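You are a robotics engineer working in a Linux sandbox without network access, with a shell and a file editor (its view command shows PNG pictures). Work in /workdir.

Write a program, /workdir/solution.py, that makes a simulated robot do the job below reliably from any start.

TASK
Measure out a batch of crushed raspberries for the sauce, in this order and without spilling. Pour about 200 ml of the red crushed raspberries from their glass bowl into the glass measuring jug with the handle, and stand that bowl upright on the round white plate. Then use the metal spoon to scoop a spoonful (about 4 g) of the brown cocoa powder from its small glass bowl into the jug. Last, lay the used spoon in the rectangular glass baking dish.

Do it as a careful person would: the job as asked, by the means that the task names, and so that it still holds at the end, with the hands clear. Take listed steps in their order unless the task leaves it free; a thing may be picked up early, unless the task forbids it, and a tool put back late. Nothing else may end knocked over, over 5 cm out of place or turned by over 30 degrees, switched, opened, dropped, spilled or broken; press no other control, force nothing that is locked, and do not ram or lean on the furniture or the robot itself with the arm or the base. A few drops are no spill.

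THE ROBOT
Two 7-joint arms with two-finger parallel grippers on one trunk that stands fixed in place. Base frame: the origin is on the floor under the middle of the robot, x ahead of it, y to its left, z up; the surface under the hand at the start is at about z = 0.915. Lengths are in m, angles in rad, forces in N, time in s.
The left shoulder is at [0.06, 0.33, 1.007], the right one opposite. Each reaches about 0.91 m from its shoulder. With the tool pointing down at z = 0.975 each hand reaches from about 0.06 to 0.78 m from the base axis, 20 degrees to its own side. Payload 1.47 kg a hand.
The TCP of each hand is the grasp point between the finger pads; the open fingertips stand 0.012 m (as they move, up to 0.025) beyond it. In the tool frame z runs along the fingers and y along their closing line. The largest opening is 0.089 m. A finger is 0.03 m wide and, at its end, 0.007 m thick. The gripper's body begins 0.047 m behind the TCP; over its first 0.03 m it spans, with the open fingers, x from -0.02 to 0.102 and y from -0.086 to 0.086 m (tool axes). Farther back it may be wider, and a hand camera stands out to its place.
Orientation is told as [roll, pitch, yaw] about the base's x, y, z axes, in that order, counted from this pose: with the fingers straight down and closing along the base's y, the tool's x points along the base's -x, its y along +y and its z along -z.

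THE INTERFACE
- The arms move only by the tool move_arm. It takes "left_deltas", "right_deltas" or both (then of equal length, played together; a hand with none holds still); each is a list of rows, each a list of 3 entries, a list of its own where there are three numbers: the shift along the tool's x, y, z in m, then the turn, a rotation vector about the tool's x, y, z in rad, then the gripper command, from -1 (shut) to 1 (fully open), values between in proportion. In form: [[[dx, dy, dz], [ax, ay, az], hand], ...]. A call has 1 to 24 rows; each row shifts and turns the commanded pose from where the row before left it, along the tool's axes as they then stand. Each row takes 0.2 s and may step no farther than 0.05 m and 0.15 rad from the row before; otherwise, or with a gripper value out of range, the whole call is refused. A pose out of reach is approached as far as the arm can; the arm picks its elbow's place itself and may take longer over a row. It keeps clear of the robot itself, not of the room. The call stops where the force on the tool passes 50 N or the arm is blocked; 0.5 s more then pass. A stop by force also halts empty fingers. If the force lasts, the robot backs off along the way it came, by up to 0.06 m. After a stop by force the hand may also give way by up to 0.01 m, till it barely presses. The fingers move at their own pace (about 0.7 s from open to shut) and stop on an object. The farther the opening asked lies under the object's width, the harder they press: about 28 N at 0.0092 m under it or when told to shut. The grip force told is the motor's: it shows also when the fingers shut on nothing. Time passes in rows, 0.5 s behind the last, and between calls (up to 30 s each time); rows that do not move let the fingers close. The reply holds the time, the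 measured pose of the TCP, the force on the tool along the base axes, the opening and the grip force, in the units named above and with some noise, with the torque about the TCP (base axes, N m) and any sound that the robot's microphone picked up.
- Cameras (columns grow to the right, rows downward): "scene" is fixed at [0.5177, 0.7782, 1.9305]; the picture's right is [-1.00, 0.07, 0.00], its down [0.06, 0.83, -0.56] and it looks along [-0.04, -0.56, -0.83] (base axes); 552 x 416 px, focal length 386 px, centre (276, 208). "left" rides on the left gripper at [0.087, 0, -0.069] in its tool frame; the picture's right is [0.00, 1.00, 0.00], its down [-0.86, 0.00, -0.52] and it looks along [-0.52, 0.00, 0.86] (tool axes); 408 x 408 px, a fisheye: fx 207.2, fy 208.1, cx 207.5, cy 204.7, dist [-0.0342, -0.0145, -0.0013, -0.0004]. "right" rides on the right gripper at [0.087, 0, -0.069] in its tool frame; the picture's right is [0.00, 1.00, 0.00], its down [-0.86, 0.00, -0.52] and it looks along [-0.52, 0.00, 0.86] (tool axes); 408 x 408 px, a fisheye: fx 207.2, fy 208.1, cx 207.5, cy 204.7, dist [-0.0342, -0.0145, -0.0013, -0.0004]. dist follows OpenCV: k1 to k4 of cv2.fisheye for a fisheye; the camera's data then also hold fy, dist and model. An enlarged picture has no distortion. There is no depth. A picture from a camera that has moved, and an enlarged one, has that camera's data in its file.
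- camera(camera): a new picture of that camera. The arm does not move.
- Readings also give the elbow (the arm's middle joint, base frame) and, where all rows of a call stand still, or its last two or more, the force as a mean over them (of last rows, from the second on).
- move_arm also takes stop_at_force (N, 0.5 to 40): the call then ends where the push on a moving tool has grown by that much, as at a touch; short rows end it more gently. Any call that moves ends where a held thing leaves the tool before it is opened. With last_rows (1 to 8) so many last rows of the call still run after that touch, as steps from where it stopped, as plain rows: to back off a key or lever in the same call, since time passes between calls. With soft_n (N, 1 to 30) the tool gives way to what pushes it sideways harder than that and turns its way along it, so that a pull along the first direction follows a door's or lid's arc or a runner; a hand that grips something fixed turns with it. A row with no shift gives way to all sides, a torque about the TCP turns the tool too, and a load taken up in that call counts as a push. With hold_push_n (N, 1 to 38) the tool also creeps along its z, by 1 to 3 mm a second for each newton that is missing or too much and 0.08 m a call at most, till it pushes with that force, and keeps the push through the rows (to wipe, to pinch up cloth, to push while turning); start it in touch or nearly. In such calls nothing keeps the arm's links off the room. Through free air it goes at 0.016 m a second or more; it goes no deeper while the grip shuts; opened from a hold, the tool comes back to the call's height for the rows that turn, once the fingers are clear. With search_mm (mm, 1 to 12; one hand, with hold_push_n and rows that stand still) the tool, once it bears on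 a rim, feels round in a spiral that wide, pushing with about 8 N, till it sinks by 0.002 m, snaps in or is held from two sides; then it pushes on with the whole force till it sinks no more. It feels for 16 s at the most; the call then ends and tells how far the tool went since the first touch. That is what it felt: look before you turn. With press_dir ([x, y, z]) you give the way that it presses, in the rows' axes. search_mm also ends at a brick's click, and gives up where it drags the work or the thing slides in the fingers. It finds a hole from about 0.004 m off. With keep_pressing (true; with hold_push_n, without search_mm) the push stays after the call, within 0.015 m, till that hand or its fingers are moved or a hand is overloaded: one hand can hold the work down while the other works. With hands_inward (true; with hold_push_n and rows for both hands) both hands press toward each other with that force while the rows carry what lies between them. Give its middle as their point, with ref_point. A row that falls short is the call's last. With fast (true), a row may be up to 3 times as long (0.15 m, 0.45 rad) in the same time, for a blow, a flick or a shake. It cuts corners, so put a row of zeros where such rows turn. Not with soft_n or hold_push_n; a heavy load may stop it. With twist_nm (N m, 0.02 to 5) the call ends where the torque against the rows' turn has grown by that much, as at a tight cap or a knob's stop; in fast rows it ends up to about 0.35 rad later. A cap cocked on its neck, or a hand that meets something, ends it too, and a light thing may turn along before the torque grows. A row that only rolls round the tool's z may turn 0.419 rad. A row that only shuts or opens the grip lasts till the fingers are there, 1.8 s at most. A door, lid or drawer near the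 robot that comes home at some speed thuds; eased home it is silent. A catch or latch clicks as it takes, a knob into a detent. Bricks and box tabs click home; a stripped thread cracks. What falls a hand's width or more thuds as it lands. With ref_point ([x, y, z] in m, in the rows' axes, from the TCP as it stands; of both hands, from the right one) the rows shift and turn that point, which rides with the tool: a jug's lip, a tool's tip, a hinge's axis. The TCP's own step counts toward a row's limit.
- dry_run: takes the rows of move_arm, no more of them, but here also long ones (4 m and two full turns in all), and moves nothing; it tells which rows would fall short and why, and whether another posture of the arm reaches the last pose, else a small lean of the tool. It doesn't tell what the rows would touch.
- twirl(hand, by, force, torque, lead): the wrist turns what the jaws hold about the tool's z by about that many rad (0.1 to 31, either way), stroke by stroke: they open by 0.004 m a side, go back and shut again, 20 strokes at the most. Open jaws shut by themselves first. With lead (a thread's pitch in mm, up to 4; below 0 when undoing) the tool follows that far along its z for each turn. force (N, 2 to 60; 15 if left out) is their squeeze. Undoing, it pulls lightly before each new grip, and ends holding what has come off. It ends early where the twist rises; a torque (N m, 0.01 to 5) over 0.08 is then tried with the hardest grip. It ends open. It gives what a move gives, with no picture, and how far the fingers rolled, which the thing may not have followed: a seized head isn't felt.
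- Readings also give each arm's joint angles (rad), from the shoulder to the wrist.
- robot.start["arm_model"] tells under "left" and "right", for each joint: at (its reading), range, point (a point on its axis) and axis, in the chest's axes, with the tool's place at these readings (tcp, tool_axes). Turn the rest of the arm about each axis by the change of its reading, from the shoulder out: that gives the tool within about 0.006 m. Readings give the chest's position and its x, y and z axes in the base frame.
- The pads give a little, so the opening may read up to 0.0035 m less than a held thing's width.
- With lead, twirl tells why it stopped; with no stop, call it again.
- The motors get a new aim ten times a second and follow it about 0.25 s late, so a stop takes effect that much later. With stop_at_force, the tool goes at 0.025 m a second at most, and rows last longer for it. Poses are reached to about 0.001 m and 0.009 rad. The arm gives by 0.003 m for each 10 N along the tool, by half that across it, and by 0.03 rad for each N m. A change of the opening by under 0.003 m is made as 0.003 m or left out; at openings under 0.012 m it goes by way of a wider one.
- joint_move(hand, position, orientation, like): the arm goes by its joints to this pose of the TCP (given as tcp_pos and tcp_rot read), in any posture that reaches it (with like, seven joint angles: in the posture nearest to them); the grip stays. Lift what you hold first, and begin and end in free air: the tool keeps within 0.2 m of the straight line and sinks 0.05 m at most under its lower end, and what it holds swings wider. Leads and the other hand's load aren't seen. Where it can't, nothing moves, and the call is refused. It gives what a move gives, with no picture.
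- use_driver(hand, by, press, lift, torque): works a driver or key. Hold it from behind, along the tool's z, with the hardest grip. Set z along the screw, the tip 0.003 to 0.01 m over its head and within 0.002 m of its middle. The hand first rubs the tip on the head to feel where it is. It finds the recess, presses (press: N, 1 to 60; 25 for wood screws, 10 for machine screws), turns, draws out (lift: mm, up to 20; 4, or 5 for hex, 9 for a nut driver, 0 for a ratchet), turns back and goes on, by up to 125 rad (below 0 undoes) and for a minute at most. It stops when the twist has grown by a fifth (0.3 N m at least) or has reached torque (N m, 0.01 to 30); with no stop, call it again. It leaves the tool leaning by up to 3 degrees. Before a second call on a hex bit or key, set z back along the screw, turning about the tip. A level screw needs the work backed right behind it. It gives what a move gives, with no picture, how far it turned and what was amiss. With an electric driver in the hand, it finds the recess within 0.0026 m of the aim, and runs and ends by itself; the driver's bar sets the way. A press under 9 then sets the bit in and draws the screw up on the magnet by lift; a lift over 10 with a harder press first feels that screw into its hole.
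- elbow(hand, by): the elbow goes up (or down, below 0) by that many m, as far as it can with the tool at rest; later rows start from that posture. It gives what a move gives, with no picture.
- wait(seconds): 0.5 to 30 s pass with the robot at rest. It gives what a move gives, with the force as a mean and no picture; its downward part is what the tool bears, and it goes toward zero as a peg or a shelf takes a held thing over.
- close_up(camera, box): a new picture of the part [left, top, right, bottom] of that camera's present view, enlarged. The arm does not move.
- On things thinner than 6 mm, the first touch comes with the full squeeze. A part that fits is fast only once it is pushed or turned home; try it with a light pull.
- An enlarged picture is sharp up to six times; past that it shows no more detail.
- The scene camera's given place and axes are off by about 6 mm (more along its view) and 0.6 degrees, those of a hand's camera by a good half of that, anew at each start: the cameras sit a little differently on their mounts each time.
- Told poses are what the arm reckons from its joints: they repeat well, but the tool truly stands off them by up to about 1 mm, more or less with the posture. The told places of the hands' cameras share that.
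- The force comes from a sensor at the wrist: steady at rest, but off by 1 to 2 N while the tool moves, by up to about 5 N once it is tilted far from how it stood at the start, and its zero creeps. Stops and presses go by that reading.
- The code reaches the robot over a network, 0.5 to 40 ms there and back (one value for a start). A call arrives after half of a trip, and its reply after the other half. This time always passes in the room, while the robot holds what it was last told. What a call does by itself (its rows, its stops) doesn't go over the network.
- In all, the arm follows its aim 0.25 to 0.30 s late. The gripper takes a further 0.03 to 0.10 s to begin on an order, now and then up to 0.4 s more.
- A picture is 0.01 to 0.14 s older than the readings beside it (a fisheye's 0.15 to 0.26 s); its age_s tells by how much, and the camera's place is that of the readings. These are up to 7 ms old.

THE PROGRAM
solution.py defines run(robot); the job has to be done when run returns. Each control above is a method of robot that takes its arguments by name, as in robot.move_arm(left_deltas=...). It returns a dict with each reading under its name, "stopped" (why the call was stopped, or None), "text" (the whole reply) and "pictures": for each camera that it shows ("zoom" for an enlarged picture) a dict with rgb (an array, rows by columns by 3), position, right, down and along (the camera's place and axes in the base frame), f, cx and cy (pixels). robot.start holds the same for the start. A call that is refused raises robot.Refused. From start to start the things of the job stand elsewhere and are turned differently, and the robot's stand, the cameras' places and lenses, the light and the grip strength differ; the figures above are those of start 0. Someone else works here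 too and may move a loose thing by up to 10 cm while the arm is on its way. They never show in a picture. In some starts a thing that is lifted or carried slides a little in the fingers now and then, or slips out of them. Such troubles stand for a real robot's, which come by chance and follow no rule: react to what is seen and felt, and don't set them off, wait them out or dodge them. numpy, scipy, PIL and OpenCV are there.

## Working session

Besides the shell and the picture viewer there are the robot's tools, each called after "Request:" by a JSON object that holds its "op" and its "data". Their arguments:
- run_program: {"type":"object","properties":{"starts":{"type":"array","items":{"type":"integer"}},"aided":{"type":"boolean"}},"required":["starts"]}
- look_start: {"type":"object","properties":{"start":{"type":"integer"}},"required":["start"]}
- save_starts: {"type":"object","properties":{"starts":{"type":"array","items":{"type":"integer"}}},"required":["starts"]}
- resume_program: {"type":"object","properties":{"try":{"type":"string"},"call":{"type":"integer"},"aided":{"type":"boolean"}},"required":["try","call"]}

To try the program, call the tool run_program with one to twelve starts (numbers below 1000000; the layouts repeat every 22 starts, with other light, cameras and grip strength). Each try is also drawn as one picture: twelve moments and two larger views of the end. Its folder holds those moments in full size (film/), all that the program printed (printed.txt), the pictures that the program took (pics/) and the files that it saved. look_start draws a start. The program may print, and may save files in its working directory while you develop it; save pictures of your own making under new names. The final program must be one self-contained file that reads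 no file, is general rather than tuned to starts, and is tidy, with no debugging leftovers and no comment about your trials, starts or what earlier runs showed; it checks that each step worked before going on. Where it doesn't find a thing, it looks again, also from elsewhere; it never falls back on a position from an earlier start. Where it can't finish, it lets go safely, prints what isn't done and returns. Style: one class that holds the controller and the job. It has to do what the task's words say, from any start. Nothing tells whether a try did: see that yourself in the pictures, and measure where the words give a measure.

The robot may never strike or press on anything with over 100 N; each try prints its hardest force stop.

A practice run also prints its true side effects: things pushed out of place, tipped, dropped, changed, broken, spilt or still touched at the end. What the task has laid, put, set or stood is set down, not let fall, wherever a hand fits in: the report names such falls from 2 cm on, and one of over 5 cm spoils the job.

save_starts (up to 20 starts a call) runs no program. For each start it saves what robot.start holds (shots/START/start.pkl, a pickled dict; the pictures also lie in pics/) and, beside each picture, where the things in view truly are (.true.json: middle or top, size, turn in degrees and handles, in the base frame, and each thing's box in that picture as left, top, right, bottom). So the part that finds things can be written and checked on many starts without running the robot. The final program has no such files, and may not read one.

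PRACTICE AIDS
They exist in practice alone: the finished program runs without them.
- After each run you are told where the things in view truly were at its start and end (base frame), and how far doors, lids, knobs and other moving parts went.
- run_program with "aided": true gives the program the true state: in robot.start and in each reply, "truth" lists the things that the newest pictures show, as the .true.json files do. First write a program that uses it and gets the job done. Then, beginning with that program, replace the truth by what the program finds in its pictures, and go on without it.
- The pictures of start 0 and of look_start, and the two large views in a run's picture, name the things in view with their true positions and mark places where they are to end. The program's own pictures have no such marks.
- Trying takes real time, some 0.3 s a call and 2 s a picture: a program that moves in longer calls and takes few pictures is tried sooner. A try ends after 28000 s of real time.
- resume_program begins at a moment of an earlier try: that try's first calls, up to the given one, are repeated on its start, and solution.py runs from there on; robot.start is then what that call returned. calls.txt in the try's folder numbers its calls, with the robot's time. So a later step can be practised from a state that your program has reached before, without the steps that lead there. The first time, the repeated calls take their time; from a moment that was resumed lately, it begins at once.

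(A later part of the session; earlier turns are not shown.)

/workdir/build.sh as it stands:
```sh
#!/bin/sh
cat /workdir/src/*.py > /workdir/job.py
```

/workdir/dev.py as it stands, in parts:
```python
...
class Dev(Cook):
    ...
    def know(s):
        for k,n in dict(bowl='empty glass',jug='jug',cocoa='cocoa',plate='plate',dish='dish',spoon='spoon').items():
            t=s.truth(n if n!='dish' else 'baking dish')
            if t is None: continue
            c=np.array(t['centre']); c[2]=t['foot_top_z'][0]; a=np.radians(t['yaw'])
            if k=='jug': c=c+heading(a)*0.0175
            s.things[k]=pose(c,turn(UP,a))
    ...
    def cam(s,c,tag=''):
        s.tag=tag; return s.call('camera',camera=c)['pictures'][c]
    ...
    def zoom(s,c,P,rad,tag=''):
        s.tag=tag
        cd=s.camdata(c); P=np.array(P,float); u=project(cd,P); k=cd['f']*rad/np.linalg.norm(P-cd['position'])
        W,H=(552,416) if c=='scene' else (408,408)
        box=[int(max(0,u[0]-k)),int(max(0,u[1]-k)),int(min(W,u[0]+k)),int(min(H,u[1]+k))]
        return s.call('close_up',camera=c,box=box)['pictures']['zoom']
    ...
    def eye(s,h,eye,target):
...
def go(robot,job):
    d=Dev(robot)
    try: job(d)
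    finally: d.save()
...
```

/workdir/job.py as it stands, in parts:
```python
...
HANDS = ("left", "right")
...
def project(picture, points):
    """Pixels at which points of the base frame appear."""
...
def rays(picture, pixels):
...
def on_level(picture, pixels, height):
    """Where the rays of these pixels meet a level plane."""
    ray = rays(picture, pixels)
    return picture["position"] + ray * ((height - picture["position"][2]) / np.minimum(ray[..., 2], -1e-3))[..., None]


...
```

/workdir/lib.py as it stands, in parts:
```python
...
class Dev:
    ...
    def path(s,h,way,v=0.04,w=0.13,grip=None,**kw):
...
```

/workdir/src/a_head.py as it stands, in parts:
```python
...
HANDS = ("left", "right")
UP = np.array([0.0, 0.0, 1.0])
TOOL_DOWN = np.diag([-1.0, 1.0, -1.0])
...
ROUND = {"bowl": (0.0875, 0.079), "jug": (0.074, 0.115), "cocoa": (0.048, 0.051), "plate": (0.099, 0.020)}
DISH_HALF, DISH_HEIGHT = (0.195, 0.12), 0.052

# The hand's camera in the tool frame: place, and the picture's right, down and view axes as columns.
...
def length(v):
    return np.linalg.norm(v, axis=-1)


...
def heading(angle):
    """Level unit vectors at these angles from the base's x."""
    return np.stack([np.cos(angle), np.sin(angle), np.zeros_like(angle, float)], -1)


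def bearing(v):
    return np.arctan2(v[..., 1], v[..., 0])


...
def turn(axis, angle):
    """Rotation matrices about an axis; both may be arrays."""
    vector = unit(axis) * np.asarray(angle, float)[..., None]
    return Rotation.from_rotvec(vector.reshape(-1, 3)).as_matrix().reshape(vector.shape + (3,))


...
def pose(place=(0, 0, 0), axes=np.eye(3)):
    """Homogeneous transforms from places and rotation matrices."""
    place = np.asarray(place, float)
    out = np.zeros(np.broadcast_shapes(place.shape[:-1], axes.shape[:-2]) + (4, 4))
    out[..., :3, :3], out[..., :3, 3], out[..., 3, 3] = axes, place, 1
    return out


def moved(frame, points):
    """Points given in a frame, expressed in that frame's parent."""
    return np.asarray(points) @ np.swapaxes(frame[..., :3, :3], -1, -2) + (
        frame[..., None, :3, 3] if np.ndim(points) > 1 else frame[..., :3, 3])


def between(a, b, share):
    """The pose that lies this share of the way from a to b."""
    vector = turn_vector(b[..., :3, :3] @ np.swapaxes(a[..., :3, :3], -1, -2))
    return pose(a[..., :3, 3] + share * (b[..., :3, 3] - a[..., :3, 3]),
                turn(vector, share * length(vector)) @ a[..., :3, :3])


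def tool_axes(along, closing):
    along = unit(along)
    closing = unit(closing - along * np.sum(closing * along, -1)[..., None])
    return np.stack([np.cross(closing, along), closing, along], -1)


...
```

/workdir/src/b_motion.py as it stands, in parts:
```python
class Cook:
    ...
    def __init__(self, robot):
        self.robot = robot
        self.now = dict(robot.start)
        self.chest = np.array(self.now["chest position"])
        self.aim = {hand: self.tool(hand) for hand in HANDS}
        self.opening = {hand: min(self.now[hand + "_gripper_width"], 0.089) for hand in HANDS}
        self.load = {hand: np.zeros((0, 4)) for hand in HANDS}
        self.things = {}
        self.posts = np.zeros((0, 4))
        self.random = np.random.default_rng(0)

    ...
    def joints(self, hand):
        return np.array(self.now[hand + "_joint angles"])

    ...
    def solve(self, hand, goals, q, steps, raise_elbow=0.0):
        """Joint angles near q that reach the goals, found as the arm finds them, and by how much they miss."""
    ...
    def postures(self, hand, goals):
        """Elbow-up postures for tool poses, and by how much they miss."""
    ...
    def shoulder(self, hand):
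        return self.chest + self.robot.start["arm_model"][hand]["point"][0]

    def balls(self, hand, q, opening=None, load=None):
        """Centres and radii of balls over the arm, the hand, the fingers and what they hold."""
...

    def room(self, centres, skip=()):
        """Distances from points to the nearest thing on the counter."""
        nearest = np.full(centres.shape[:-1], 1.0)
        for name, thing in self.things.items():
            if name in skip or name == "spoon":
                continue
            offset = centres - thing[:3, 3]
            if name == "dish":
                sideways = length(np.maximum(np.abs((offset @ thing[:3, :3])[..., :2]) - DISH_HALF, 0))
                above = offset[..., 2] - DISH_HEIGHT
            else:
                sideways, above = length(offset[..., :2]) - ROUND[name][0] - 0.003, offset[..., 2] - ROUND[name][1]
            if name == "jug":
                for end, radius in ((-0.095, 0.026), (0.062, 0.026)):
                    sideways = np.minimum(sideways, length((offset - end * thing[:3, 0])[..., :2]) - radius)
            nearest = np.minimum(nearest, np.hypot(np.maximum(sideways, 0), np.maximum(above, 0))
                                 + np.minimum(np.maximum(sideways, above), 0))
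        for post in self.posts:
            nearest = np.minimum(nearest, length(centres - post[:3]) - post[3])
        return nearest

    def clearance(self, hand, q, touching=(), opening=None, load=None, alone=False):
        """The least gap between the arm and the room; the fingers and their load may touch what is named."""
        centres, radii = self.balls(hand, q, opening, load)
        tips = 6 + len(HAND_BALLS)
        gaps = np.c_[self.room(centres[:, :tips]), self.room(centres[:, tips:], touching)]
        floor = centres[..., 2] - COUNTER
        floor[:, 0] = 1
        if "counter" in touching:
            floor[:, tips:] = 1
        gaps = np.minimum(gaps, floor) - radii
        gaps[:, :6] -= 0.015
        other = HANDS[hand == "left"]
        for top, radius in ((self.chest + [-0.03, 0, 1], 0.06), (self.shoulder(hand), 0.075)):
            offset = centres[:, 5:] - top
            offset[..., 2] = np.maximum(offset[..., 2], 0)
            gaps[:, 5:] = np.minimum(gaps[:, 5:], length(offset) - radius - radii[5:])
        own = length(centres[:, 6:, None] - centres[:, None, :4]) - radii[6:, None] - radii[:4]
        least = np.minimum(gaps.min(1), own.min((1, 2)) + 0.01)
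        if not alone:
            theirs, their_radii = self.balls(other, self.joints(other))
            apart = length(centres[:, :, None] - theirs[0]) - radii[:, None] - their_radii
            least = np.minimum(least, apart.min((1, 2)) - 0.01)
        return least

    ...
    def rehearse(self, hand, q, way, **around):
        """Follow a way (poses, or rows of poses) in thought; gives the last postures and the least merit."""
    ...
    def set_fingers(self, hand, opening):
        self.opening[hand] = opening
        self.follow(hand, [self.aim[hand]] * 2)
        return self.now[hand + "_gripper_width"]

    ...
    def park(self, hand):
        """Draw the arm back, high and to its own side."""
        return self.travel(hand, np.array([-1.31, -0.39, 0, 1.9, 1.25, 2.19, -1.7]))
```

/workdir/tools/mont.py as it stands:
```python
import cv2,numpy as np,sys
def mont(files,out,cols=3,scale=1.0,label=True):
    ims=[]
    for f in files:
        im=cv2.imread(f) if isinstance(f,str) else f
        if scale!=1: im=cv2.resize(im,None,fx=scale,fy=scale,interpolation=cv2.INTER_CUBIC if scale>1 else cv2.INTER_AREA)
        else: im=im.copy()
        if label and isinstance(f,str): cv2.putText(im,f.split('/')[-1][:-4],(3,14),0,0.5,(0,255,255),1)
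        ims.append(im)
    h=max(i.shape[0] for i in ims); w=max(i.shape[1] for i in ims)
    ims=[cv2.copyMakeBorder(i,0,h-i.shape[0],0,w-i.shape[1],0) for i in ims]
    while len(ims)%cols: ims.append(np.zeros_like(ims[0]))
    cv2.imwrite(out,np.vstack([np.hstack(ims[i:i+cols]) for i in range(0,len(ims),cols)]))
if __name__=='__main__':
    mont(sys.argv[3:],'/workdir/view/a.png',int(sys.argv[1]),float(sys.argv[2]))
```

Request:
{"op": "run_program", "data": {"starts": [110,111,112,113,114,115,116,117,118,119,120], "aided": true}}

```text
start 110: the program ran to its end; ended at 10 s after 27 calls; force stops 0; side effects: none; picture: runs/015_start110/film.png
truly, at the start (base frame, m): empty glass bowl middle [0.483, 0.183, 0.955], turned 89.0 degrees; glass measuring jug middle [0.384, -0.058, 0.972], turned 85.0 degrees; side plate middle [0.758, 0.149, 0.925], turned 93.0 degrees; spoon middle [0.477, -0.284, 0.924], turned -81.0 degrees; small bowl of cocoa middle [0.631, -0.032, 0.94], turned -6.0 degrees; glass baking dish middle [0.478, 0.482, 0.941], turned -5.0 degrees
truly, at the end (base frame, m): empty glass bowl middle [0.483, 0.183, 0.955], turned 89.0 degrees; glass measuring jug middle [0.384, -0.058, 0.972], turned 85.0 degrees; side plate middle [0.758, 0.149, 0.925], turned 93.0 degrees; spoon middle [0.477, -0.284, 0.924], turned -81.0 degrees; small bowl of cocoa middle [0.631, -0.032, 0.94], turned -6.0 degrees; glass baking dish middle [0.478, 0.482, 0.941], turned -5.0 degrees
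True True

start 111: the program ran to its end; ended at 10 s after 27 calls; force stops 0; side effects: none; picture: runs/015_start111/film.png
truly, at the start (base frame, m): empty glass bowl middle [0.507, 0.059, 0.955], turned 4.0 degrees; glass measuring jug middle [0.468, -0.173, 0.972], turned -1.0 degrees; side plate middle [0.883, 0.161, 0.925], turned -174.0 degrees; spoon middle [0.644, -0.429, 0.924], turned 126.0 degrees; small bowl of cocoa middle [0.675, -0.16, 0.94], turned -51.0 degrees; glass baking dish middle [0.543, 0.387, 0.941], turned -73.0 degrees
truly, at the end (base frame, m): empty glass bowl middle [0.507, 0.059, 0.955], turned 4.0 degrees; glass measuring jug middle [0.468, -0.173, 0.972], turned -1.0 degrees; side plate middle [0.883, 0.161, 0.925], turned -174.0 degrees; spoon middle [0.644, -0.429, 0.924], turned 126.0 degrees; small bowl of cocoa middle [0.675, -0.16, 0.94], turned -51.0 degrees; glass baking dish middle [0.543, 0.387, 0.941], turned -73.0 degrees
True True

start 112: the program ran to its end; ended at 11 s after 27 calls; force stops 0; side effects: none; picture: runs/015_start112/film.png
truly, at the start (base frame, m): empty glass bowl middle [0.308, 0.099, 0.955], turned 15.0 degrees; glass measuring jug middle [0.38, -0.127, 0.972], turned 90.0 degrees; side plate middle [0.746, 0.011, 0.925], turned 175.0 degrees; spoon middle [0.492, -0.349, 0.924], turned 58.0 degrees; small bowl of cocoa middle [0.532, -0.118, 0.94], turned -100.0 degrees; glass baking dish middle [0.561, 0.39, 0.941], turned 174.0 degrees
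truly, at the end (base frame, m): empty glass bowl middle [0.308, 0.099, 0.955], turned 15.0 degrees; glass measuring jug middle [0.38, -0.127, 0.972], turned 90.0 degrees; side plate middle [0.746, 0.011, 0.925], turned 175.0 degrees; spoon middle [0.492, -0.349, 0.924], turned 58.0 degrees; small bowl of cocoa middle [0.532, -0.118, 0.94], turned -100.0 degrees; glass baking dish middle [0.561, 0.39, 0.941], turned 174.0 degrees; rechargeable work lamp middle [0.675, -0.463, 1.146], turned 90.0 degrees
True True

start 113: the program ran to its end; ended at 11 s after 28 calls; force stops 0; side effects: none; picture: runs/015_start113/film.png
truly, at the start (base frame, m): empty glass bowl middle [0.45, 0.15, 0.955], turned 90.0 degrees; glass measuring jug middle [0.43, -0.077, 0.972], turned 90.0 degrees; side plate middle [0.754, 0.044, 0.925], turned -91.0 degrees; spoon middle [0.389, -0.3, 0.924], turned 19.0 degrees; small bowl of cocoa middle [0.582, -0.139, 0.94], turned -165.0 degrees; glass baking dish middle [0.608, 0.399, 0.941], turned -174.0 degrees
truly, at the end (base frame, m): empty glass bowl middle [0.45, 0.15, 0.955], turned 90.0 degrees; glass measuring jug middle [0.43, -0.077, 0.972], turned 90.0 degrees; side plate middle [0.754, 0.044, 0.925], turned -91.0 degrees; spoon middle [0.389, -0.3, 0.924], turned 19.0 degrees; small bowl of cocoa middle [0.582, -0.139, 0.94], turned -165.0 degrees; glass baking dish middle [0.608, 0.399, 0.941], turned -174.0 degrees
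True True

start 114: the program ran to its end; ended at 9 s after 26 calls; force stops 0; side effects: none; picture: runs/015_start114/film.png
truly, at the start (base frame, m): empty glass bowl middle [0.458, 0.311, 0.955], turned -84.0 degrees; glass measuring jug middle [0.38, 0.073, 0.972], turned 90.0 degrees; side plate middle [0.757, 0.259, 0.925], turned -55.0 degrees; spoon middle [0.348, -0.242, 0.924], turned 165.0 degrees; small bowl of cocoa middle [0.55, 0.07, 0.94], turned -180.0 degrees; glass baking dish middle [0.45, 0.55, 0.941], turned -180.0 degrees; rechargeable work lamp middle [0.675, -0.263, 1.146], turned 90.0 degrees; dish cloth middle [0.723, -0.038, 0.918], its own corners [[0.834, -0.152, 0.92], [0.839, 0.066, 0.918], [0.619, 0.072, 0.918], [0.614, -0.146, 0.918]], 100% lying open
truly, at the end (base frame, m): empty glass bowl middle [0.458, 0.311, 0.955], turned -84.0 degrees; glass measuring jug middle [0.38, 0.073, 0.972], turned 90.0 degrees; side plate middle [0.757, 0.259, 0.925], turned -55.0 degrees; spoon middle [0.348, -0.242, 0.924], turned 165.0 degrees; small bowl of cocoa middle [0.55, 0.07, 0.94], turned -180.0 degrees; glass baking dish middle [0.45, 0.55, 0.941], turned -180.0 degrees
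True True

start 115: the program ran to its end; ended at 10 s after 27 calls; force stops 0; side effects: none; picture: runs/015_start115/film.png
truly, at the start (base frame, m): empty glass bowl middle [0.45, 0.019, 0.955], turned 7.0 degrees; glass measuring jug middle [0.534, -0.229, 0.972], turned -10.0 degrees; side plate middle [0.856, -0.019, 0.925], turned 54.0 degrees; spoon middle [0.441, -0.442, 0.924], turned -125.0 degrees; small bowl of cocoa middle [0.647, -0.392, 0.94], turned 10.0 degrees; glass baking dish middle [0.54, 0.294, 0.941], turned -2.0 degrees
truly, at the end (base frame, m): empty glass bowl middle [0.45, 0.019, 0.955], turned 7.0 degrees; glass measuring jug middle [0.534, -0.229, 0.972], turned -10.0 degrees; side plate middle [0.856, -0.019, 0.925], turned 54.0 degrees; spoon middle [0.441, -0.442, 0.924], turned -125.0 degrees; small bowl of cocoa middle [0.647, -0.392, 0.94], turned 10.0 degrees; glass baking dish middle [0.54, 0.294, 0.941], turned -2.0 degrees
True True

start 116: the program ran to its end; ended at 10 s after 27 calls; force stops 0; side effects: none; picture: runs/015_start116/film.png
truly, at the start (base frame, m): empty glass bowl middle [0.55, 0.05, 0.955], turned 90.0 degrees; glass measuring jug middle [0.53, -0.177, 0.972], turned 90.0 degrees; side plate middle [0.885, -0.006, 0.925], turned -6.0 degrees; spoon middle [0.531, -0.486, 0.924], turned 176.0 degrees; small bowl of cocoa middle [0.701, -0.149, 0.94], turned -2.0 degrees; glass baking dish middle [0.64, 0.285, 0.941], turned -179.0 degrees
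truly, at the end (base frame, m): empty glass bowl middle [0.55, 0.05, 0.955], turned 90.0 degrees; glass measuring jug middle [0.53, -0.177, 0.972], turned 90.0 degrees; side plate middle [0.885, -0.006, 0.925], turned -6.0 degrees; spoon middle [0.531, -0.486, 0.924], turned 176.0 degrees; small bowl of cocoa middle [0.701, -0.149, 0.94], turned -2.0 degrees; glass baking dish middle [0.64, 0.285, 0.941], turned -179.0 degrees
True True

start 117: the program ran to its end; ended at 10 s after 27 calls; force stops 0; side effects: none; picture: runs/015_start117/film.png
truly, at the start (base frame, m): empty glass bowl middle [0.418, 0.068, 0.955], turned -175.0 degrees; glass measuring jug middle [0.523, -0.235, 0.972], turned -18.0 degrees; side plate middle [0.875, 0.025, 0.925], turned -174.0 degrees; spoon middle [0.459, -0.475, 0.924], turned 141.0 degrees; small bowl of cocoa middle [0.672, -0.068, 0.94], turned 180.0 degrees; glass baking dish middle [0.55, 0.3, 0.941], turned -180.0 degrees
truly, at the end (base frame, m): empty glass bowl middle [0.418, 0.068, 0.955], turned -175.0 degrees; glass measuring jug middle [0.523, -0.235, 0.972], turned -18.0 degrees; side plate middle [0.875, 0.025, 0.925], turned -174.0 degrees; spoon middle [0.459, -0.475, 0.924], turned 141.0 degrees; small bowl of cocoa middle [0.672, -0.068, 0.94], turned 180.0 degrees; glass baking dish middle [0.55, 0.3, 0.941], turned -180.0 degrees
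True True

start 118: the program ran to its end; ended at 9 s after 26 calls; force stops 0; side effects: none; picture: runs/015_start118/film.png
truly, at the start (base frame, m): empty glass bowl middle [0.55, 0.05, 0.955], turned 90.0 degrees; glass measuring jug middle [0.463, -0.261, 0.972], turned -120.0 degrees; side plate middle [0.806, 0.001, 0.925], turned 91.0 degrees; spoon middle [0.628, -0.439, 0.924], turned -89.0 degrees; small bowl of cocoa middle [0.685, -0.254, 0.94], turned -82.0 degrees; glass baking dish middle [0.491, 0.365, 0.941], turned 88.0 degrees
truly, at the end (base frame, m): empty glass bowl middle [0.55, 0.05, 0.955], turned 90.0 degrees; glass measuring jug middle [0.463, -0.261, 0.972], turned -120.0 degrees; side plate middle [0.806, 0.001, 0.925], turned 91.0 degrees; spoon middle [0.628, -0.439, 0.924], turned -89.0 degrees; small bowl of cocoa middle [0.685, -0.254, 0.94], turned -82.0 degrees; glass baking dish middle [0.491, 0.365, 0.941], turned 88.0 degrees
True True

start 119: the program ran to its end; ended at 10 s after 27 calls; force stops 0; side effects: none; picture: runs/015_start119/film.png
truly, at the start (base frame, m): empty glass bowl middle [0.55, 0.05, 0.955], turned 90.0 degrees; glass measuring jug middle [0.509, -0.163, 0.972], turned -15.0 degrees; side plate middle [0.841, 0.04, 0.925], turned 71.0 degrees; spoon middle [0.576, -0.549, 0.924], turned 26.0 degrees; small bowl of cocoa middle [0.7, -0.18, 0.94], turned 180.0 degrees; glass baking dish middle [0.6, 0.3, 0.941], turned 180.0 degrees
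truly, at the end (base frame, m): empty glass bowl middle [0.55, 0.05, 0.955], turned 90.0 degrees; glass measuring jug middle [0.509, -0.163, 0.972], turned -15.0 degrees; side plate middle [0.841, 0.04, 0.925], turned 71.0 degrees; spoon middle [0.576, -0.549, 0.924], turned 26.0 degrees; small bowl of cocoa middle [0.7, -0.18, 0.94], turned 180.0 degrees; glass baking dish middle [0.6, 0.3, 0.941], turned 180.0 degrees
True True

start 120: the program ran to its end; ended at 12 s after 27 calls; force stops 0; side effects: none; picture: runs/015_start120/film.png
truly, at the start (base frame, m): empty glass bowl middle [0.495, -0.354, 0.955], turned 45.0 degrees; glass measuring jug middle [0.32, -0.5, 0.972], turned 45.0 degrees; side plate middle [0.643, -0.516, 0.925], turned 45.0 degrees; spoon middle [0.13, -0.618, 0.924], turned -162.0 degrees; small bowl of cocoa middle [0.451, -0.583, 0.94], turned -45.0 degrees; glass baking dish middle [0.707, -0.212, 0.941], turned 135.0 degrees
truly, at the end (base frame, m): empty glass bowl middle [0.495, -0.354, 0.955], turned 45.0 degrees; glass measuring jug middle [0.32, -0.5, 0.972], turned 45.0 degrees; side plate middle [0.643, -0.516, 0.925], turned 45.0 degrees; spoon middle [0.13, -0.618, 0.924], turned -162.0 degrees; small bowl of cocoa middle [0.451, -0.583, 0.94], turned -45.0 degrees; glass baking dish middle [0.707, -0.212, 0.941], turned 135.0 degrees; colander middle [0.622, 0.481, 0.992], turned 45.0 degrees
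True True
```

```bash
cd /workdir; ls runs/015_start110/pics | grep png | head -12; python3 tools/mont.py 6 0.62 $(for s in 110 112 114 116 118 120; do ls runs/015_start$s/pics/*.png | grep -v -e zoom -e /000_; done)
```

```text
000_left.png
000_right.png
000_scene.png
008_scene.png
009_left.png
010_right.png
011_zoom.png
012_zoom.png
013_zoom.png
014_zoom.png
015_zoom.png
016_zoom.png
```

View /workdir/view/a.png

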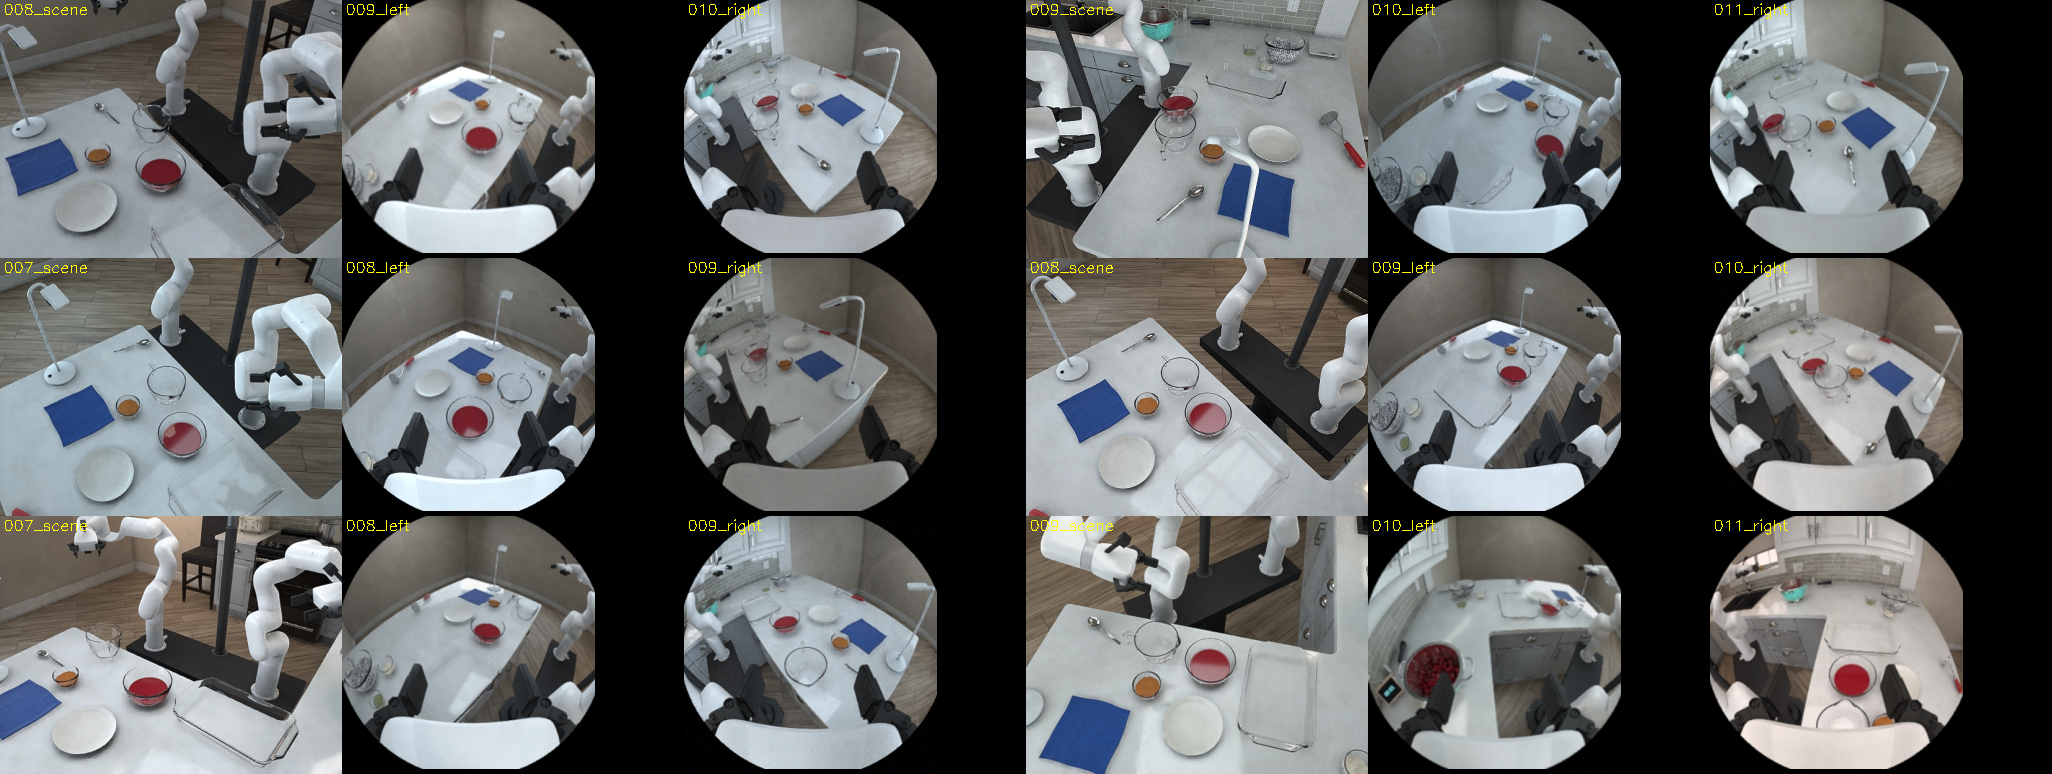

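```bash
cd /workdir; cat > solution.py <<'EOF'
import sys; sys.path.insert(0,'/workdir')
from dev import *
def run(robot): go(robot,job)
def job(d):
    d.know()
    print(d.park('left'),d.park('right'))
    for h in HANDS: d.set_fingers(h,0)
    for c in ('scene','left','right'): d.cam(c,'base')
    for P in ([0.66,-0.25,1.3],[0.71,-0.29,0.98]):
        for c in ('scene','left','right'): d.zoom(c,P,0.15,'lamp')
EOF
```

```text
(no output)
```

Request:
{"op": "run_program", "data": {"starts": [114], "aided": true}}

```text
start 114: the program ran to its end; ended at 12 s after 16 calls; force stops 0; side effects: none; picture: runs/016_start114/film.png
truly, at the start (base frame, m): empty glass bowl middle [0.458, 0.311, 0.955], turned -84.0 degrees; glass measuring jug middle [0.38, 0.073, 0.972], turned 90.0 degrees; side plate middle [0.757, 0.259, 0.925], turned -55.0 degrees; spoon middle [0.348, -0.242, 0.924], turned 165.0 degrees; small bowl of cocoa middle [0.55, 0.07, 0.94], turned -180.0 degrees; glass baking dish middle [0.45, 0.55, 0.941], turned -180.0 degrees; rechargeable work lamp middle [0.675, -0.263, 1.146], turned 90.0 degrees; dish cloth middle [0.723, -0.038, 0.918], its own corners [[0.834, -0.152, 0.92], [0.839, 0.066, 0.918], [0.619, 0.072, 0.918], [0.614, -0.146, 0.918]], 100% lying open
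truly, at the end (base frame, m): empty glass bowl middle [0.458, 0.311, 0.955], turned -84.0 degrees; glass measuring jug middle [0.38, 0.073, 0.972], turned 90.0 degrees; side plate middle [0.757, 0.259, 0.925], turned -55.0 degrees; spoon middle [0.348, -0.242, 0.924], turned 165.0 degrees; small bowl of cocoa middle [0.55, 0.07, 0.94], turned -180.0 degrees; glass baking dish middle [0.45, 0.55, 0.941], turned -180.0 degrees
True True
```

```bash
cd /workdir; python3 tools/mont.py 3 1.0 $(ls runs/016_start114/pics/*.png | grep -v -e /000_)
```

```text
(no output)
```

View /workdir/view/a.png

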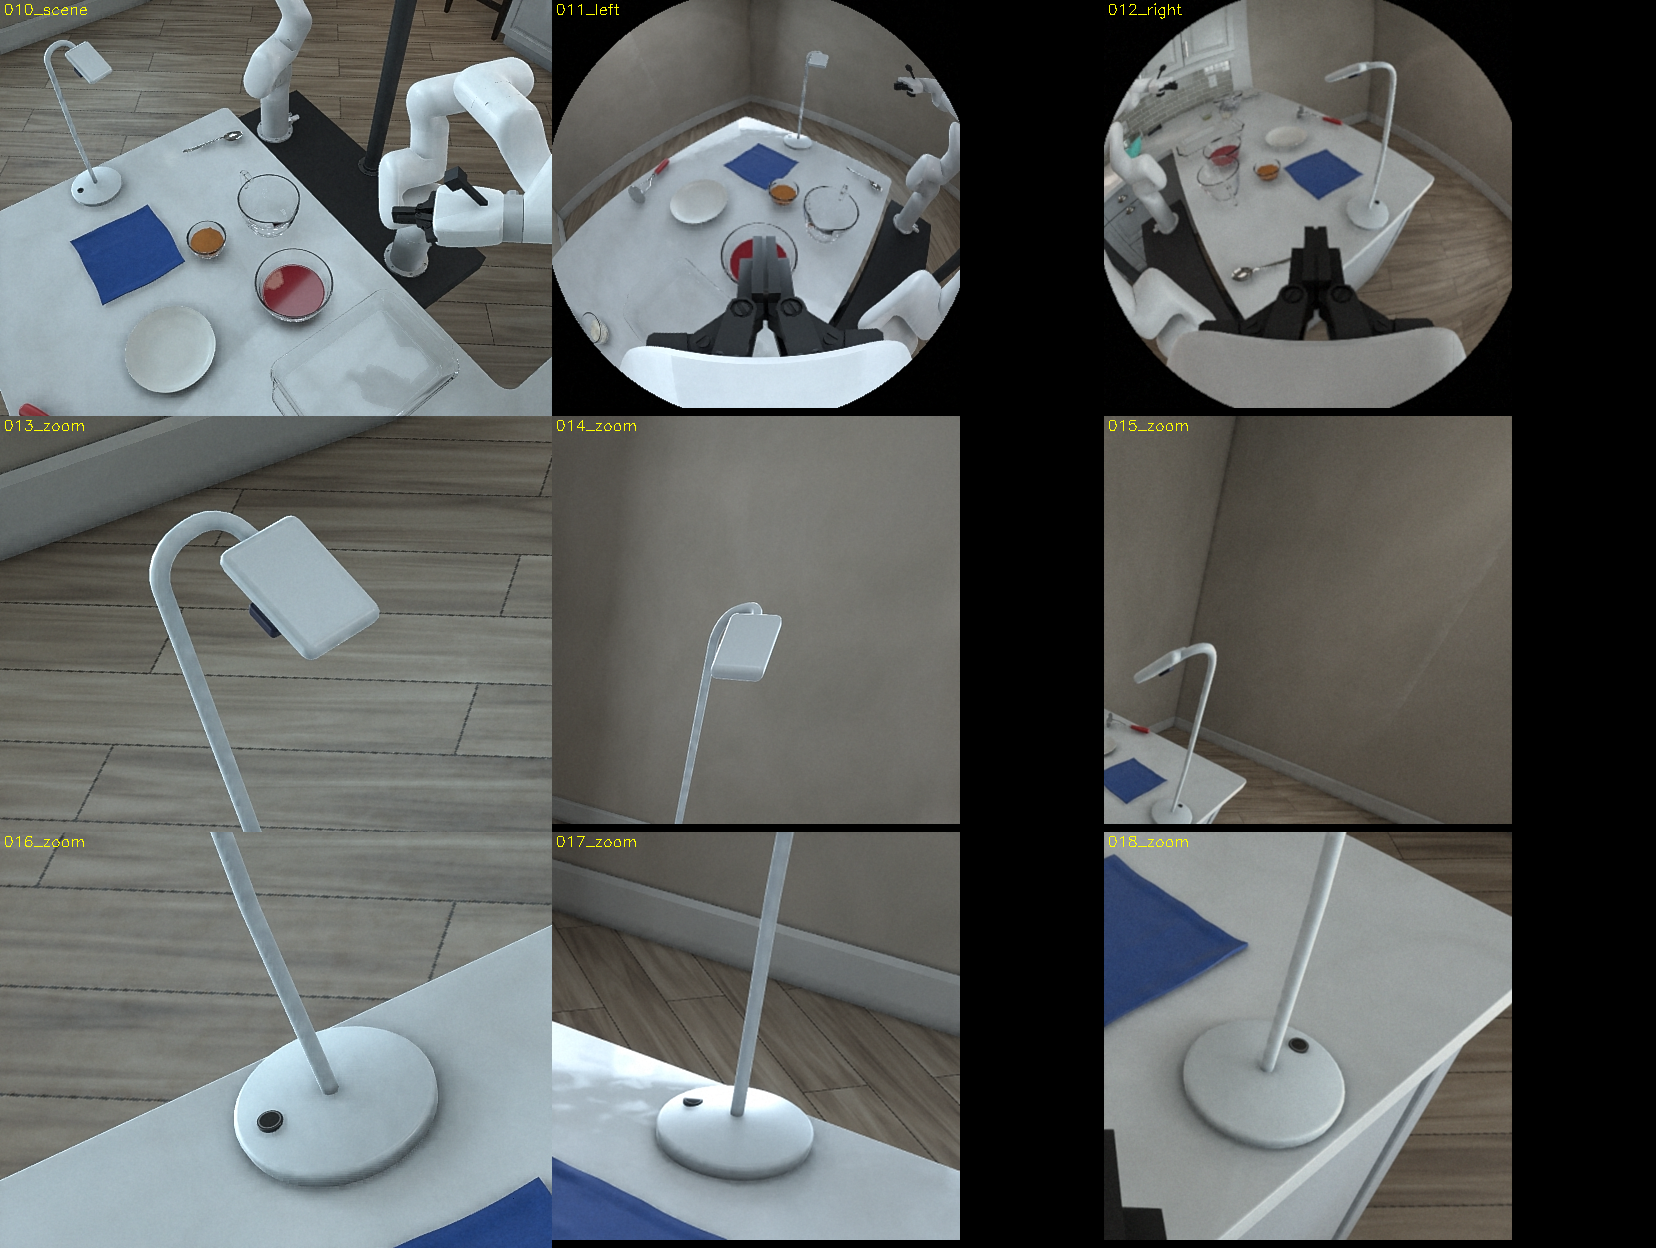

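```bash
cd /workdir; cat > tools/t5.py <<'EOF'
import sys; sys.path.insert(0,'/workdir')
from dev import *
L=pickle.load(open('runs/016_start114/log.pkl','rb'))
P=[l['pic'] for l in L][3:]
def tri(obs):
    A=np.zeros((3,3));b=np.zeros(3)
    for i,u in obs:
        r=rays(P[i],u); M=np.eye(3)-np.outer(r,r); A+=M; b+=M@P[i]['position']
    x=np.linalg.solve(A,b); return x,[ (project(P[i],x)-u).round(0).tolist() for i,u in obs]
for n,o in dict(A=[(0,(222,144)),(1,(179,198))],B=[(0,(292,99)),(1,(229,199))],C=[(0,(380,196)),(1,(210,264))],D=[(0,(311,244)),(1,(160,262))],
  tip=[(0,(345,220)),(1,(185,263)),(2,(31,264))],neck=[(0,(255,119)),(1,(204,198)),(2,(79,236))],top=[(0,(210,104)),(1,(197,190)),(2,(99,231))],bend=[(0,(160,159)),(1,(162,225)),(2,(107,246))],
  foot=[(3,(331,258)),(4,(185,280)),(5,(165,236))],button=[(3,(270,288)),(4,(140,269)),(5,(194,213))]).items(): print(n,*tri(o))
for u in ((234,285),(437,260),(340,352),(360,194)): print(on_level(P[3],u,0.925))
for u in ((80,245),(241,262),(160,316)): print(on_level(P[5],u,0.925))
EOF
python3 tools/t5.py
```

```text
A [ 0.6509 -0.2233  1.364 ] [[1.0, -3.0], [-2.0, 2.0]]
B [ 0.5982 -0.2403  1.3651] [[1.0, -3.0], [-2.0, 2.0]]
C [ 0.5785 -0.1829  1.3171] [[0.0, -1.0], [-1.0, 1.0]]
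D [ 0.6323 -0.1671  1.315 ] [[0.0, -2.0], [-1.0, 1.0]]
tip [ 0.6058 -0.1758  1.3162] [[0.0, -2.0], [-1.0, 0.0], [-0.0, 0.0]]
neck [ 0.6298 -0.2514  1.3619] [[-15.0, -10.0], [0.0, 4.0], [-5.0, 2.0]]
top [ 0.649  -0.2734  1.3676] [[-16.0, -9.0], [1.0, 3.0], [-6.0, 3.0]]
bend [ 0.6881 -0.274   1.3402] [[-12.0, -5.0], [2.0, -4.0], [-5.0, 6.0]]
foot [ 0.6996 -0.2812  0.9374] [[-16.0, -6.0], [-1.0, 2.0], [-12.0, 4.0]]
button [ 0.7437 -0.2794  0.9348] [[-14.0, -3.0], [0.0, -0.0], [-10.0, 4.0]]
[ 0.7554 -0.2972  0.925 ]
[ 0.6321 -0.2371  0.925 ]
[ 0.7197 -0.2005  0.925 ]
[ 0.6503 -0.3255  0.925 ]
[ 0.6546 -0.2387  0.925 ]
[ 0.7486 -0.3409  0.925 ]
[ 0.6506 -0.3335  0.925 ]
```

```bash
cd /workdir; python3 - <<'EOF'
import re
s=open('src/b_motion.py').read()
old=s[s.index("    def room(self"):s.index("    def clearance(self")]
new='''    def room(self, centres, skip=()):
        """Distances from points to the nearest thing on the counter."""
        nearest = np.full(centres.shape[:-1], 1.0)
        for name, thing in self.things.items():
            if name in skip or name == "spoon":
                continue
            local = (centres - thing[:3, 3]) @ thing[:3, :3]
            flat = local[..., :2]
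            if name == "lamp":
                gaps = length(local[..., None, :] - LAMP_BALLS[:, :3]) - LAMP_BALLS[:, 3]
                nearest = np.minimum(nearest, gaps.min(-1))
                continue
            if name == "dish":
                outside = length(np.maximum(np.abs(flat) - DISH_HALF, 0))
                sideways, above = np.maximum(outside, (DISH_FLOOR - np.abs(flat)).min(-1)), local[..., 2] - DISH_HEIGHT
            else:
                sideways, above = length(flat) - ROUND[name][0] - 0.003, local[..., 2] - ROUND[name][1]
            if name == "jug":
                for end in (-0.095, 0.062):
                    sideways = np.minimum(sideways, length(flat - [end, 0]) - 0.026)
            nearest = np.minimum(nearest, np.hypot(np.maximum(sideways, 0), np.maximum(above, 0))
                                 + np.minimum(np.maximum(sideways, above), 0))
        return nearest

'''
s=s.replace(old,new).replace("        self.posts = np.zeros((0, 4))\n","")
open('src/b_motion.py','w').write(s)
s=open('src/a_head.py').read()
s=s.replace("DISH_HALF, DISH_HEIGHT = (0.195, 0.12), 0.052\n",'''DISH_HALF, DISH_FLOOR, DISH_HEIGHT = np.array([0.195, 0.12]), np.array([0.145, 0.095]), 0.052

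# Balls (x, y, z, radius in the thing's own frame) that cover the lamp, the bowl and the spoon.
LAMP_BALLS = np.array([[0, 0, -0.04, 0.09], [-0.04, 0.02, 0.43, 0.05], [-0.085, 0.08, 0.425, 0.07]]
                      + [[0, 0, z, 0.03] for z in np.arange(0.06, 0.45, 0.045)])
BOWL_BALLS = np.array([[0.06 * np.cos(a), 0.06 * np.sin(a), 0.052, 0.028] for a in np.arange(8) * np.pi / 4]
                      + [[0.035 * np.cos(a), 0.035 * np.sin(a), 0.025, 0.026] for a in np.arange(4) * np.pi / 2])
SPOON_BALLS = np.array([[0.085, 0, 0.002, 0.011], [0.06, 0.009, 0, 0.011], [0.06, -0.009, 0, 0.011],
                        [-0.05, 0, -0.004, 0.006], [-0.09, 0, -0.006, 0.006]])
SPOON_TIP, SPOON_HEAD = np.array([0.095, 0, 0.003]), np.array([0.063, 0, 0.003])
''')
s=s.replace('UP = np.array([0.0, 0.0, 1.0])','AHEAD, ACROSS, UP = np.eye(3)\nCOMPASS = np.radians(np.arange(0, 360, 15))')
s=s.replace('''def moved(frame, points):''','''def spun(axis, angle):
    return pose(axes=turn(axis, angle))


def moved(frame, points):''')
open('src/a_head.py','w').write(s)
EOF
cat > src/c_plan.py <<'EOF'

    # --------------------------------------------------------------- planning
    #
    # A stage is a choice of ways for a carried thing: its poses (ways x steps), a cost for each way, and what
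    # the fingers and the thing may touch on it. A grip is the pose of the tool in the frame of that thing.

    @staticmethod
    def carried(balls, grip):
        return np.c_[moved(np.linalg.inv(grip), balls[:, :3]), balls[:, 3]]

    @staticmethod
    def transit(a, b, steps=10):
        """Poses from a to b that climb early and sink late."""
        way = []
        for share in np.arange(1, steps + 1) / steps:
            goal = between(a, b, share)
            rise = b[..., 2, 3] - a[..., 2, 3]
            goal[..., 2, 3] = a[..., 2, 3] + rise * np.clip(2 * share - (rise < 0), 0, 1)
            way.append(goal)
        return way

    def chain(self, hand, grip, balls, stages, held=False):
        """The cheapest choice of one way from each stage that the arm can run through in one piece.

        Gives its cost, its first posture and the index of each way, or None. It begins where the arm is
        if the thing is held and must stay level; else the arm may take any posture first.
        """
        around = dict(load=self.carried(balls, grip), opening=0.02)
        last = (self.aim[hand][None], self.joints(hand)[None]) if held else None
        total, firsts, picks = np.zeros(1), self.joints(hand)[None], np.zeros((1, 0), int)
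        for ways, cost, touching in stages:
            ways = np.swapaxes(ways @ grip, 0, 1)
            begin, _ = self.postures(hand, ways[0])
            q, margin = self.rehearse(hand, begin, ways, touching=touching, **around)
            after = np.flatnonzero(margin > 0.004)
            if not len(after):
                return None
            if last is None:
                before, q, margin, firsts = np.arange(len(after)), q[after], margin[after], begin[after]
                total, picks = np.zeros(len(after)), np.zeros((len(after), 0), int)
                cost = cost[after]
            else:
                before, after = (a.ravel() for a in np.meshgrid(np.arange(len(total)), after))
                swing = np.abs(begin[after] - last[1][before]).max(1)
                cost = cost[after] + 0.3 * swing
                likely = np.argsort(total[before] + cost - 60 * np.minimum(margin[after], 0.02))[:160]
                before, after, cost = before[likely], after[likely], cost[likely]
                q, passing = self.rehearse(hand, last[1][before], self.transit(last[0][before], ways[0][after]), **around)
                q, margin = self.rehearse(hand, q, ways[:, after], touching=touching, **around)
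                margin = np.minimum(margin, passing)
            total = total[before] + cost + 60 * (0.02 - np.minimum(margin, 0.02))
            order = np.array([i for i in np.argsort(total) if margin[i] > 0.004], int)
            order = order[np.sort(np.unique(after[order], return_index=True)[1])]
            if not len(order):
                return None
            total, firsts, last = total[order], firsts[before[order]], (ways[-1][after[order]], q[order])
            picks = np.c_[picks[before[order]], after[order]]
        return total[0], firsts[0], picks[0]

    @staticmethod
    def bowl_grip(lean, side):
        """A pinch on the rim, with the fingers along the flaring wall and leaning round their closing line."""
        radius, height = ROUND["bowl"]
        axes = turn(ACROSS, np.radians(15)) @ tool_axes(-UP, side * AHEAD) @ turn(ACROSS, np.radians(lean))
        return pose([radius - 0.001, 0, height - 0.003], axes)

    def lifting(self, bowl):
        ways = pose(bowl[:3, 3]) @ spun(UP, COMPASS)[:, None] @ pose(np.outer([0.06, 0, 0.06, 0.14], UP))
        return ways, np.zeros(len(ways)), ("counter",)

    def pouring_pose(self, direction, lip, tilt):
        """The bowl tilted by that many degrees with its lip, which lies that far round from the grip, over the jug."""
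        radius, height = ROUND["bowl"]
        above = ROUND["jug"][1] + np.interp(tilt, [0, 20, 30, 45, 60], [0.104, 0.084, 0.068, 0.05, 0.038])
        spout = pose(np.multiply.outer(above, UP) + 0.005 * AHEAD) @ spun(ACROSS, np.radians(tilt))
        return (pose(self.things["jug"][:3, 3]) @ spun(UP, direction) @ spout @ pose([-radius, 0, -height])
                @ spun(UP, -np.asarray(lip)))

    @staticmethod
    def pouring_choices():
        direction, lip = np.meshgrid(COMPASS, np.radians([180, 155, -155, 130, -130]))
        return direction.ravel(), lip.ravel()

    def pouring(self):
        direction, lip = self.pouring_choices()
        ways = self.pouring_pose(direction[:, None], lip[:, None], np.array([0, 18, 36, 54, 70, 36, 0]))
        return ways, 1.2 * (np.pi - np.abs(lip)) ** 2, ("jug",)

    def standing(self, hand, place):
        """Ways that bring the bowl down on the place, from above or, to reach farther, from the shoulder's side."""
        back = heading(bearing(self.shoulder(hand) - place))
        ways, cost = [], []
        for short in (0, 0.008, 0.016):
            for coming, height in ((0, 0.09), (0.06, 0.09), (0.06, 0.05)):
                steps = place + short * back + [coming * back + height * UP, 0.035 * UP, 0 * UP]
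                ways.append(pose(steps) @ spun(UP, COMPASS)[:, None])
                cost.append(np.full(len(COMPASS), 70 * short + coming))
        return np.concatenate(ways), np.concatenate(cost), ("counter", "plate")

    def plan_bowl(self):
        """The hand, grip and ways with which the bowl can be lifted, poured from and stood on the plate."""
        bowl, best = self.things.pop("bowl"), None
        for hand in sorted(HANDS, key=lambda hand: length(self.shoulder(hand) - bowl[:3, 3])):
            stages = [self.lifting(bowl), self.pouring(), self.standing(hand, self.things["plate"][:3, 3] + 0.006 * UP)]
            for lean in (0, 15, 30, 40, 50):
                for side in (1, -1):
                    extra = (lean / 30) ** 2
                    if best is None or extra < best[0]:
                        grip = self.bowl_grip(lean, side)
                        found = self.chain(hand, grip, BOWL_BALLS, stages)
                        if found and (best is None or found[0] + extra < best[0]):
                            best = found[0] + extra, hand, grip, found[1], stages[0][0][found[2][0], 1], (lean, side, found[2])
        self.things["bowl"] = bowl
        return best and best[1:] + (best[0],)

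    @staticmethod
    def spoon_grip(lean):
        """A grip on the handle's edges, with the fingertips' rear corner on the counter and the camera over the head."""
        axes = turn(ACROSS, -np.radians(lean)) @ tool_axes(-UP, -ACROSS)
        return pose([-0.018, 0, -0.009] - axes @ [-0.015, 0, 0.025], axes)

    @staticmethod
    def spoon_pose(place, direction, point, pitch, roll=0.0):
        """The spoon with a point of it at the place, pitched head down and rolled by that many degrees."""
        axes = turn(UP, direction) @ turn(ACROSS, np.radians(pitch)) @ turn(AHEAD, np.radians(roll))
        return pose(place - axes @ point, axes)

    def scooping(self, depth=0.0):
        ahead, height, pitch = np.array([
            [-0.020, 0.085, 42], [-0.018, 0.040, 45], [-0.004, 0.017, 45], [0.010, 0.012, 42], [0.023, 0.014, 35],
            [0.031, 0.020, 27], [0.034, 0.032, 17], [0.034, 0.047, 7], [0.034, 0.064, 0], [0.034, 0.145, 0]]).T
        height = height - depth * np.array([0, 0, 1, 1, 1, 0.7, 0.3, 0, 0, 0])
        direction = COMPASS[:, None]
        tip = self.things["cocoa"][:3, 3] + ahead[:, None] * heading(direction) + height[:, None] * UP
        return self.spoon_pose(tip, direction, SPOON_TIP, pitch), np.zeros(len(COMPASS)), ("cocoa", "counter")

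    def tipping(self):
        """Ways that turn the spoon over in the mouth of the jug, head down or on its side."""
        ways, cost = [], []
        share = np.array([0, 0.25, 0.5, 0.75, 1, 0.5])
        for pitch, roll, sink, extra in ((92, 0, 0.02, 0.2), (45, 70, 0.015, 0), (45, -70, 0.015, 0),
                                         (25, 95, 0, 0.3), (25, -95, 0, 0.3)):
            height = ROUND["jug"][1] + 0.03 + np.array([0, 0, -0.5, -1, -1, 0]) * sink + [0, 0, 0, 0, 0, 0.02]
            head = self.things["jug"][:3, 3] + height[:, None] * UP
            ways.append(self.spoon_pose(head, COMPASS[:, None], SPOON_HEAD, share * pitch, share * roll))
            cost.append(np.full(len(COMPASS), extra))
        return np.concatenate(ways), np.concatenate(cost), ("jug",)

    def laying(self):
        """Ways that bring the spoon down flat on the floor of the dish."""
        x, y, yaw = (a.ravel() for a in np.meshgrid(np.arange(-4, 5) * 0.025, np.arange(-3, 4) * 0.02, COMPASS))
        spoon = pose(np.c_[x, y, np.full(len(x), 0.016)]) @ spun(UP, yaw)
        spare = (DISH_FLOOR - np.abs(moved(spoon, SPOON_BALLS[:, :3])[..., :2]) - SPOON_BALLS[:, 3:]).min((1, 2))
        inside = spare > 0.008
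        ways = self.things["dish"] @ pose(np.outer([0.065, 0.03, 0], UP)) @ spoon[inside, None]
        return ways, 40 * np.maximum(0.04 - spare[inside], 0), ("counter", "floor")

    @staticmethod
    def picking(spoon):
        return (pose(np.outer([0.07, 0, 0.07], UP)) @ spoon)[None], np.zeros(1), ("counter",)
EOF
./build.sh
cat >> dev.py <<'EOF'
_know=Dev.know
def know(s):
    _know(s)
    s.things['spoon'][2,3]+=0.009
    s.things['lamp']=s.lamp_truth()
Dev.know=know
# lamp base per layout (development only)
def lamp_truth(s):
    n=getattr(s,'layout',None)
    return LAMPS.get(n,LAMPS[0])
Dev.lamp_truth=lamp_truth
LAMPS={0:pose([0.8,-0.385,0.915])}
EOF
python3 - <<'EOF'
import sys; sys.path.insert(0,'/workdir')
from dev import *
import json
# the counter's offset per layout, read off the cloth's blue patch in the scene picture
for n in list(range(22)):
    st=pickle.load(open(f'/workdir/shots/{n}/start.pkl','rb')); p=st['pictures']['scene']; im=p['rgb'].astype(float)
    m=(im[...,2]>1.45*im[...,0])&(im[...,2]>1.25*im[...,1])&(im[...,2]>50)
    lab,k=ndimage.label(m); i=1+np.argmax(ndimage.sum(m,lab,range(1,k+1))); v,u=np.nonzero(lab==i)
    P=on_level(p,np.c_[u,v],0.918); r=cv2.minAreaRect(P[:,:2].astype(np.float32)); print(n,np.round(r[0],3),np.round(r[1],2),round(r[2]))
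EOF
```

```text
0 [ 0.831 -0.141] [0.23 0.23] 89
1 [ 0.867 -0.308] [0.23 0.23] 88
2 [ 0.715 -0.222] [0.22 0.22] 88
3 [ 0.785 -0.188] [0.22 0.22] 88
4 [ 0.733 -0.044] [0.23 0.22] 89
5 [ 0.826 -0.336] [0.23 0.23] 88
6 [ 0.849 -0.285] [0.23 0.23] 88
7 [ 0.829 -0.273] [0.23 0.22] 88
8 [ 0.864 -0.28 ] [0.23 0.23] 88
9 [ 0.875 -0.283] [0.23 0.23] 88
10 [ 0.492 -0.806] [0.22 0.22] 42
11 [ 0.865 -0.296] [0.23 0.23] 89
12 [ 0.827 -0.241] [0.23 0.2 ] 83
13 [ 0.847 -0.247] [0.23 0.17] 88
14 [ 0.856 -0.242] [0.23 0.23] 88
15 [ 0.788 -0.187] [0.22 0.22] 88
16 [ 0.867 -0.182] [0.23 0.23] 89
17 [ 0.817 -0.331] [0.22 0.22] 87
18 [ 0.834 -0.229] [0.22 0.22] 87
19 [ 0.858 -0.258] [0.23 0.23] 88
20 [ 0.861 -0.29 ] [0.23 0.23] 88
21 [ 0.819 -0.296] [0.22 0.23] 90
```

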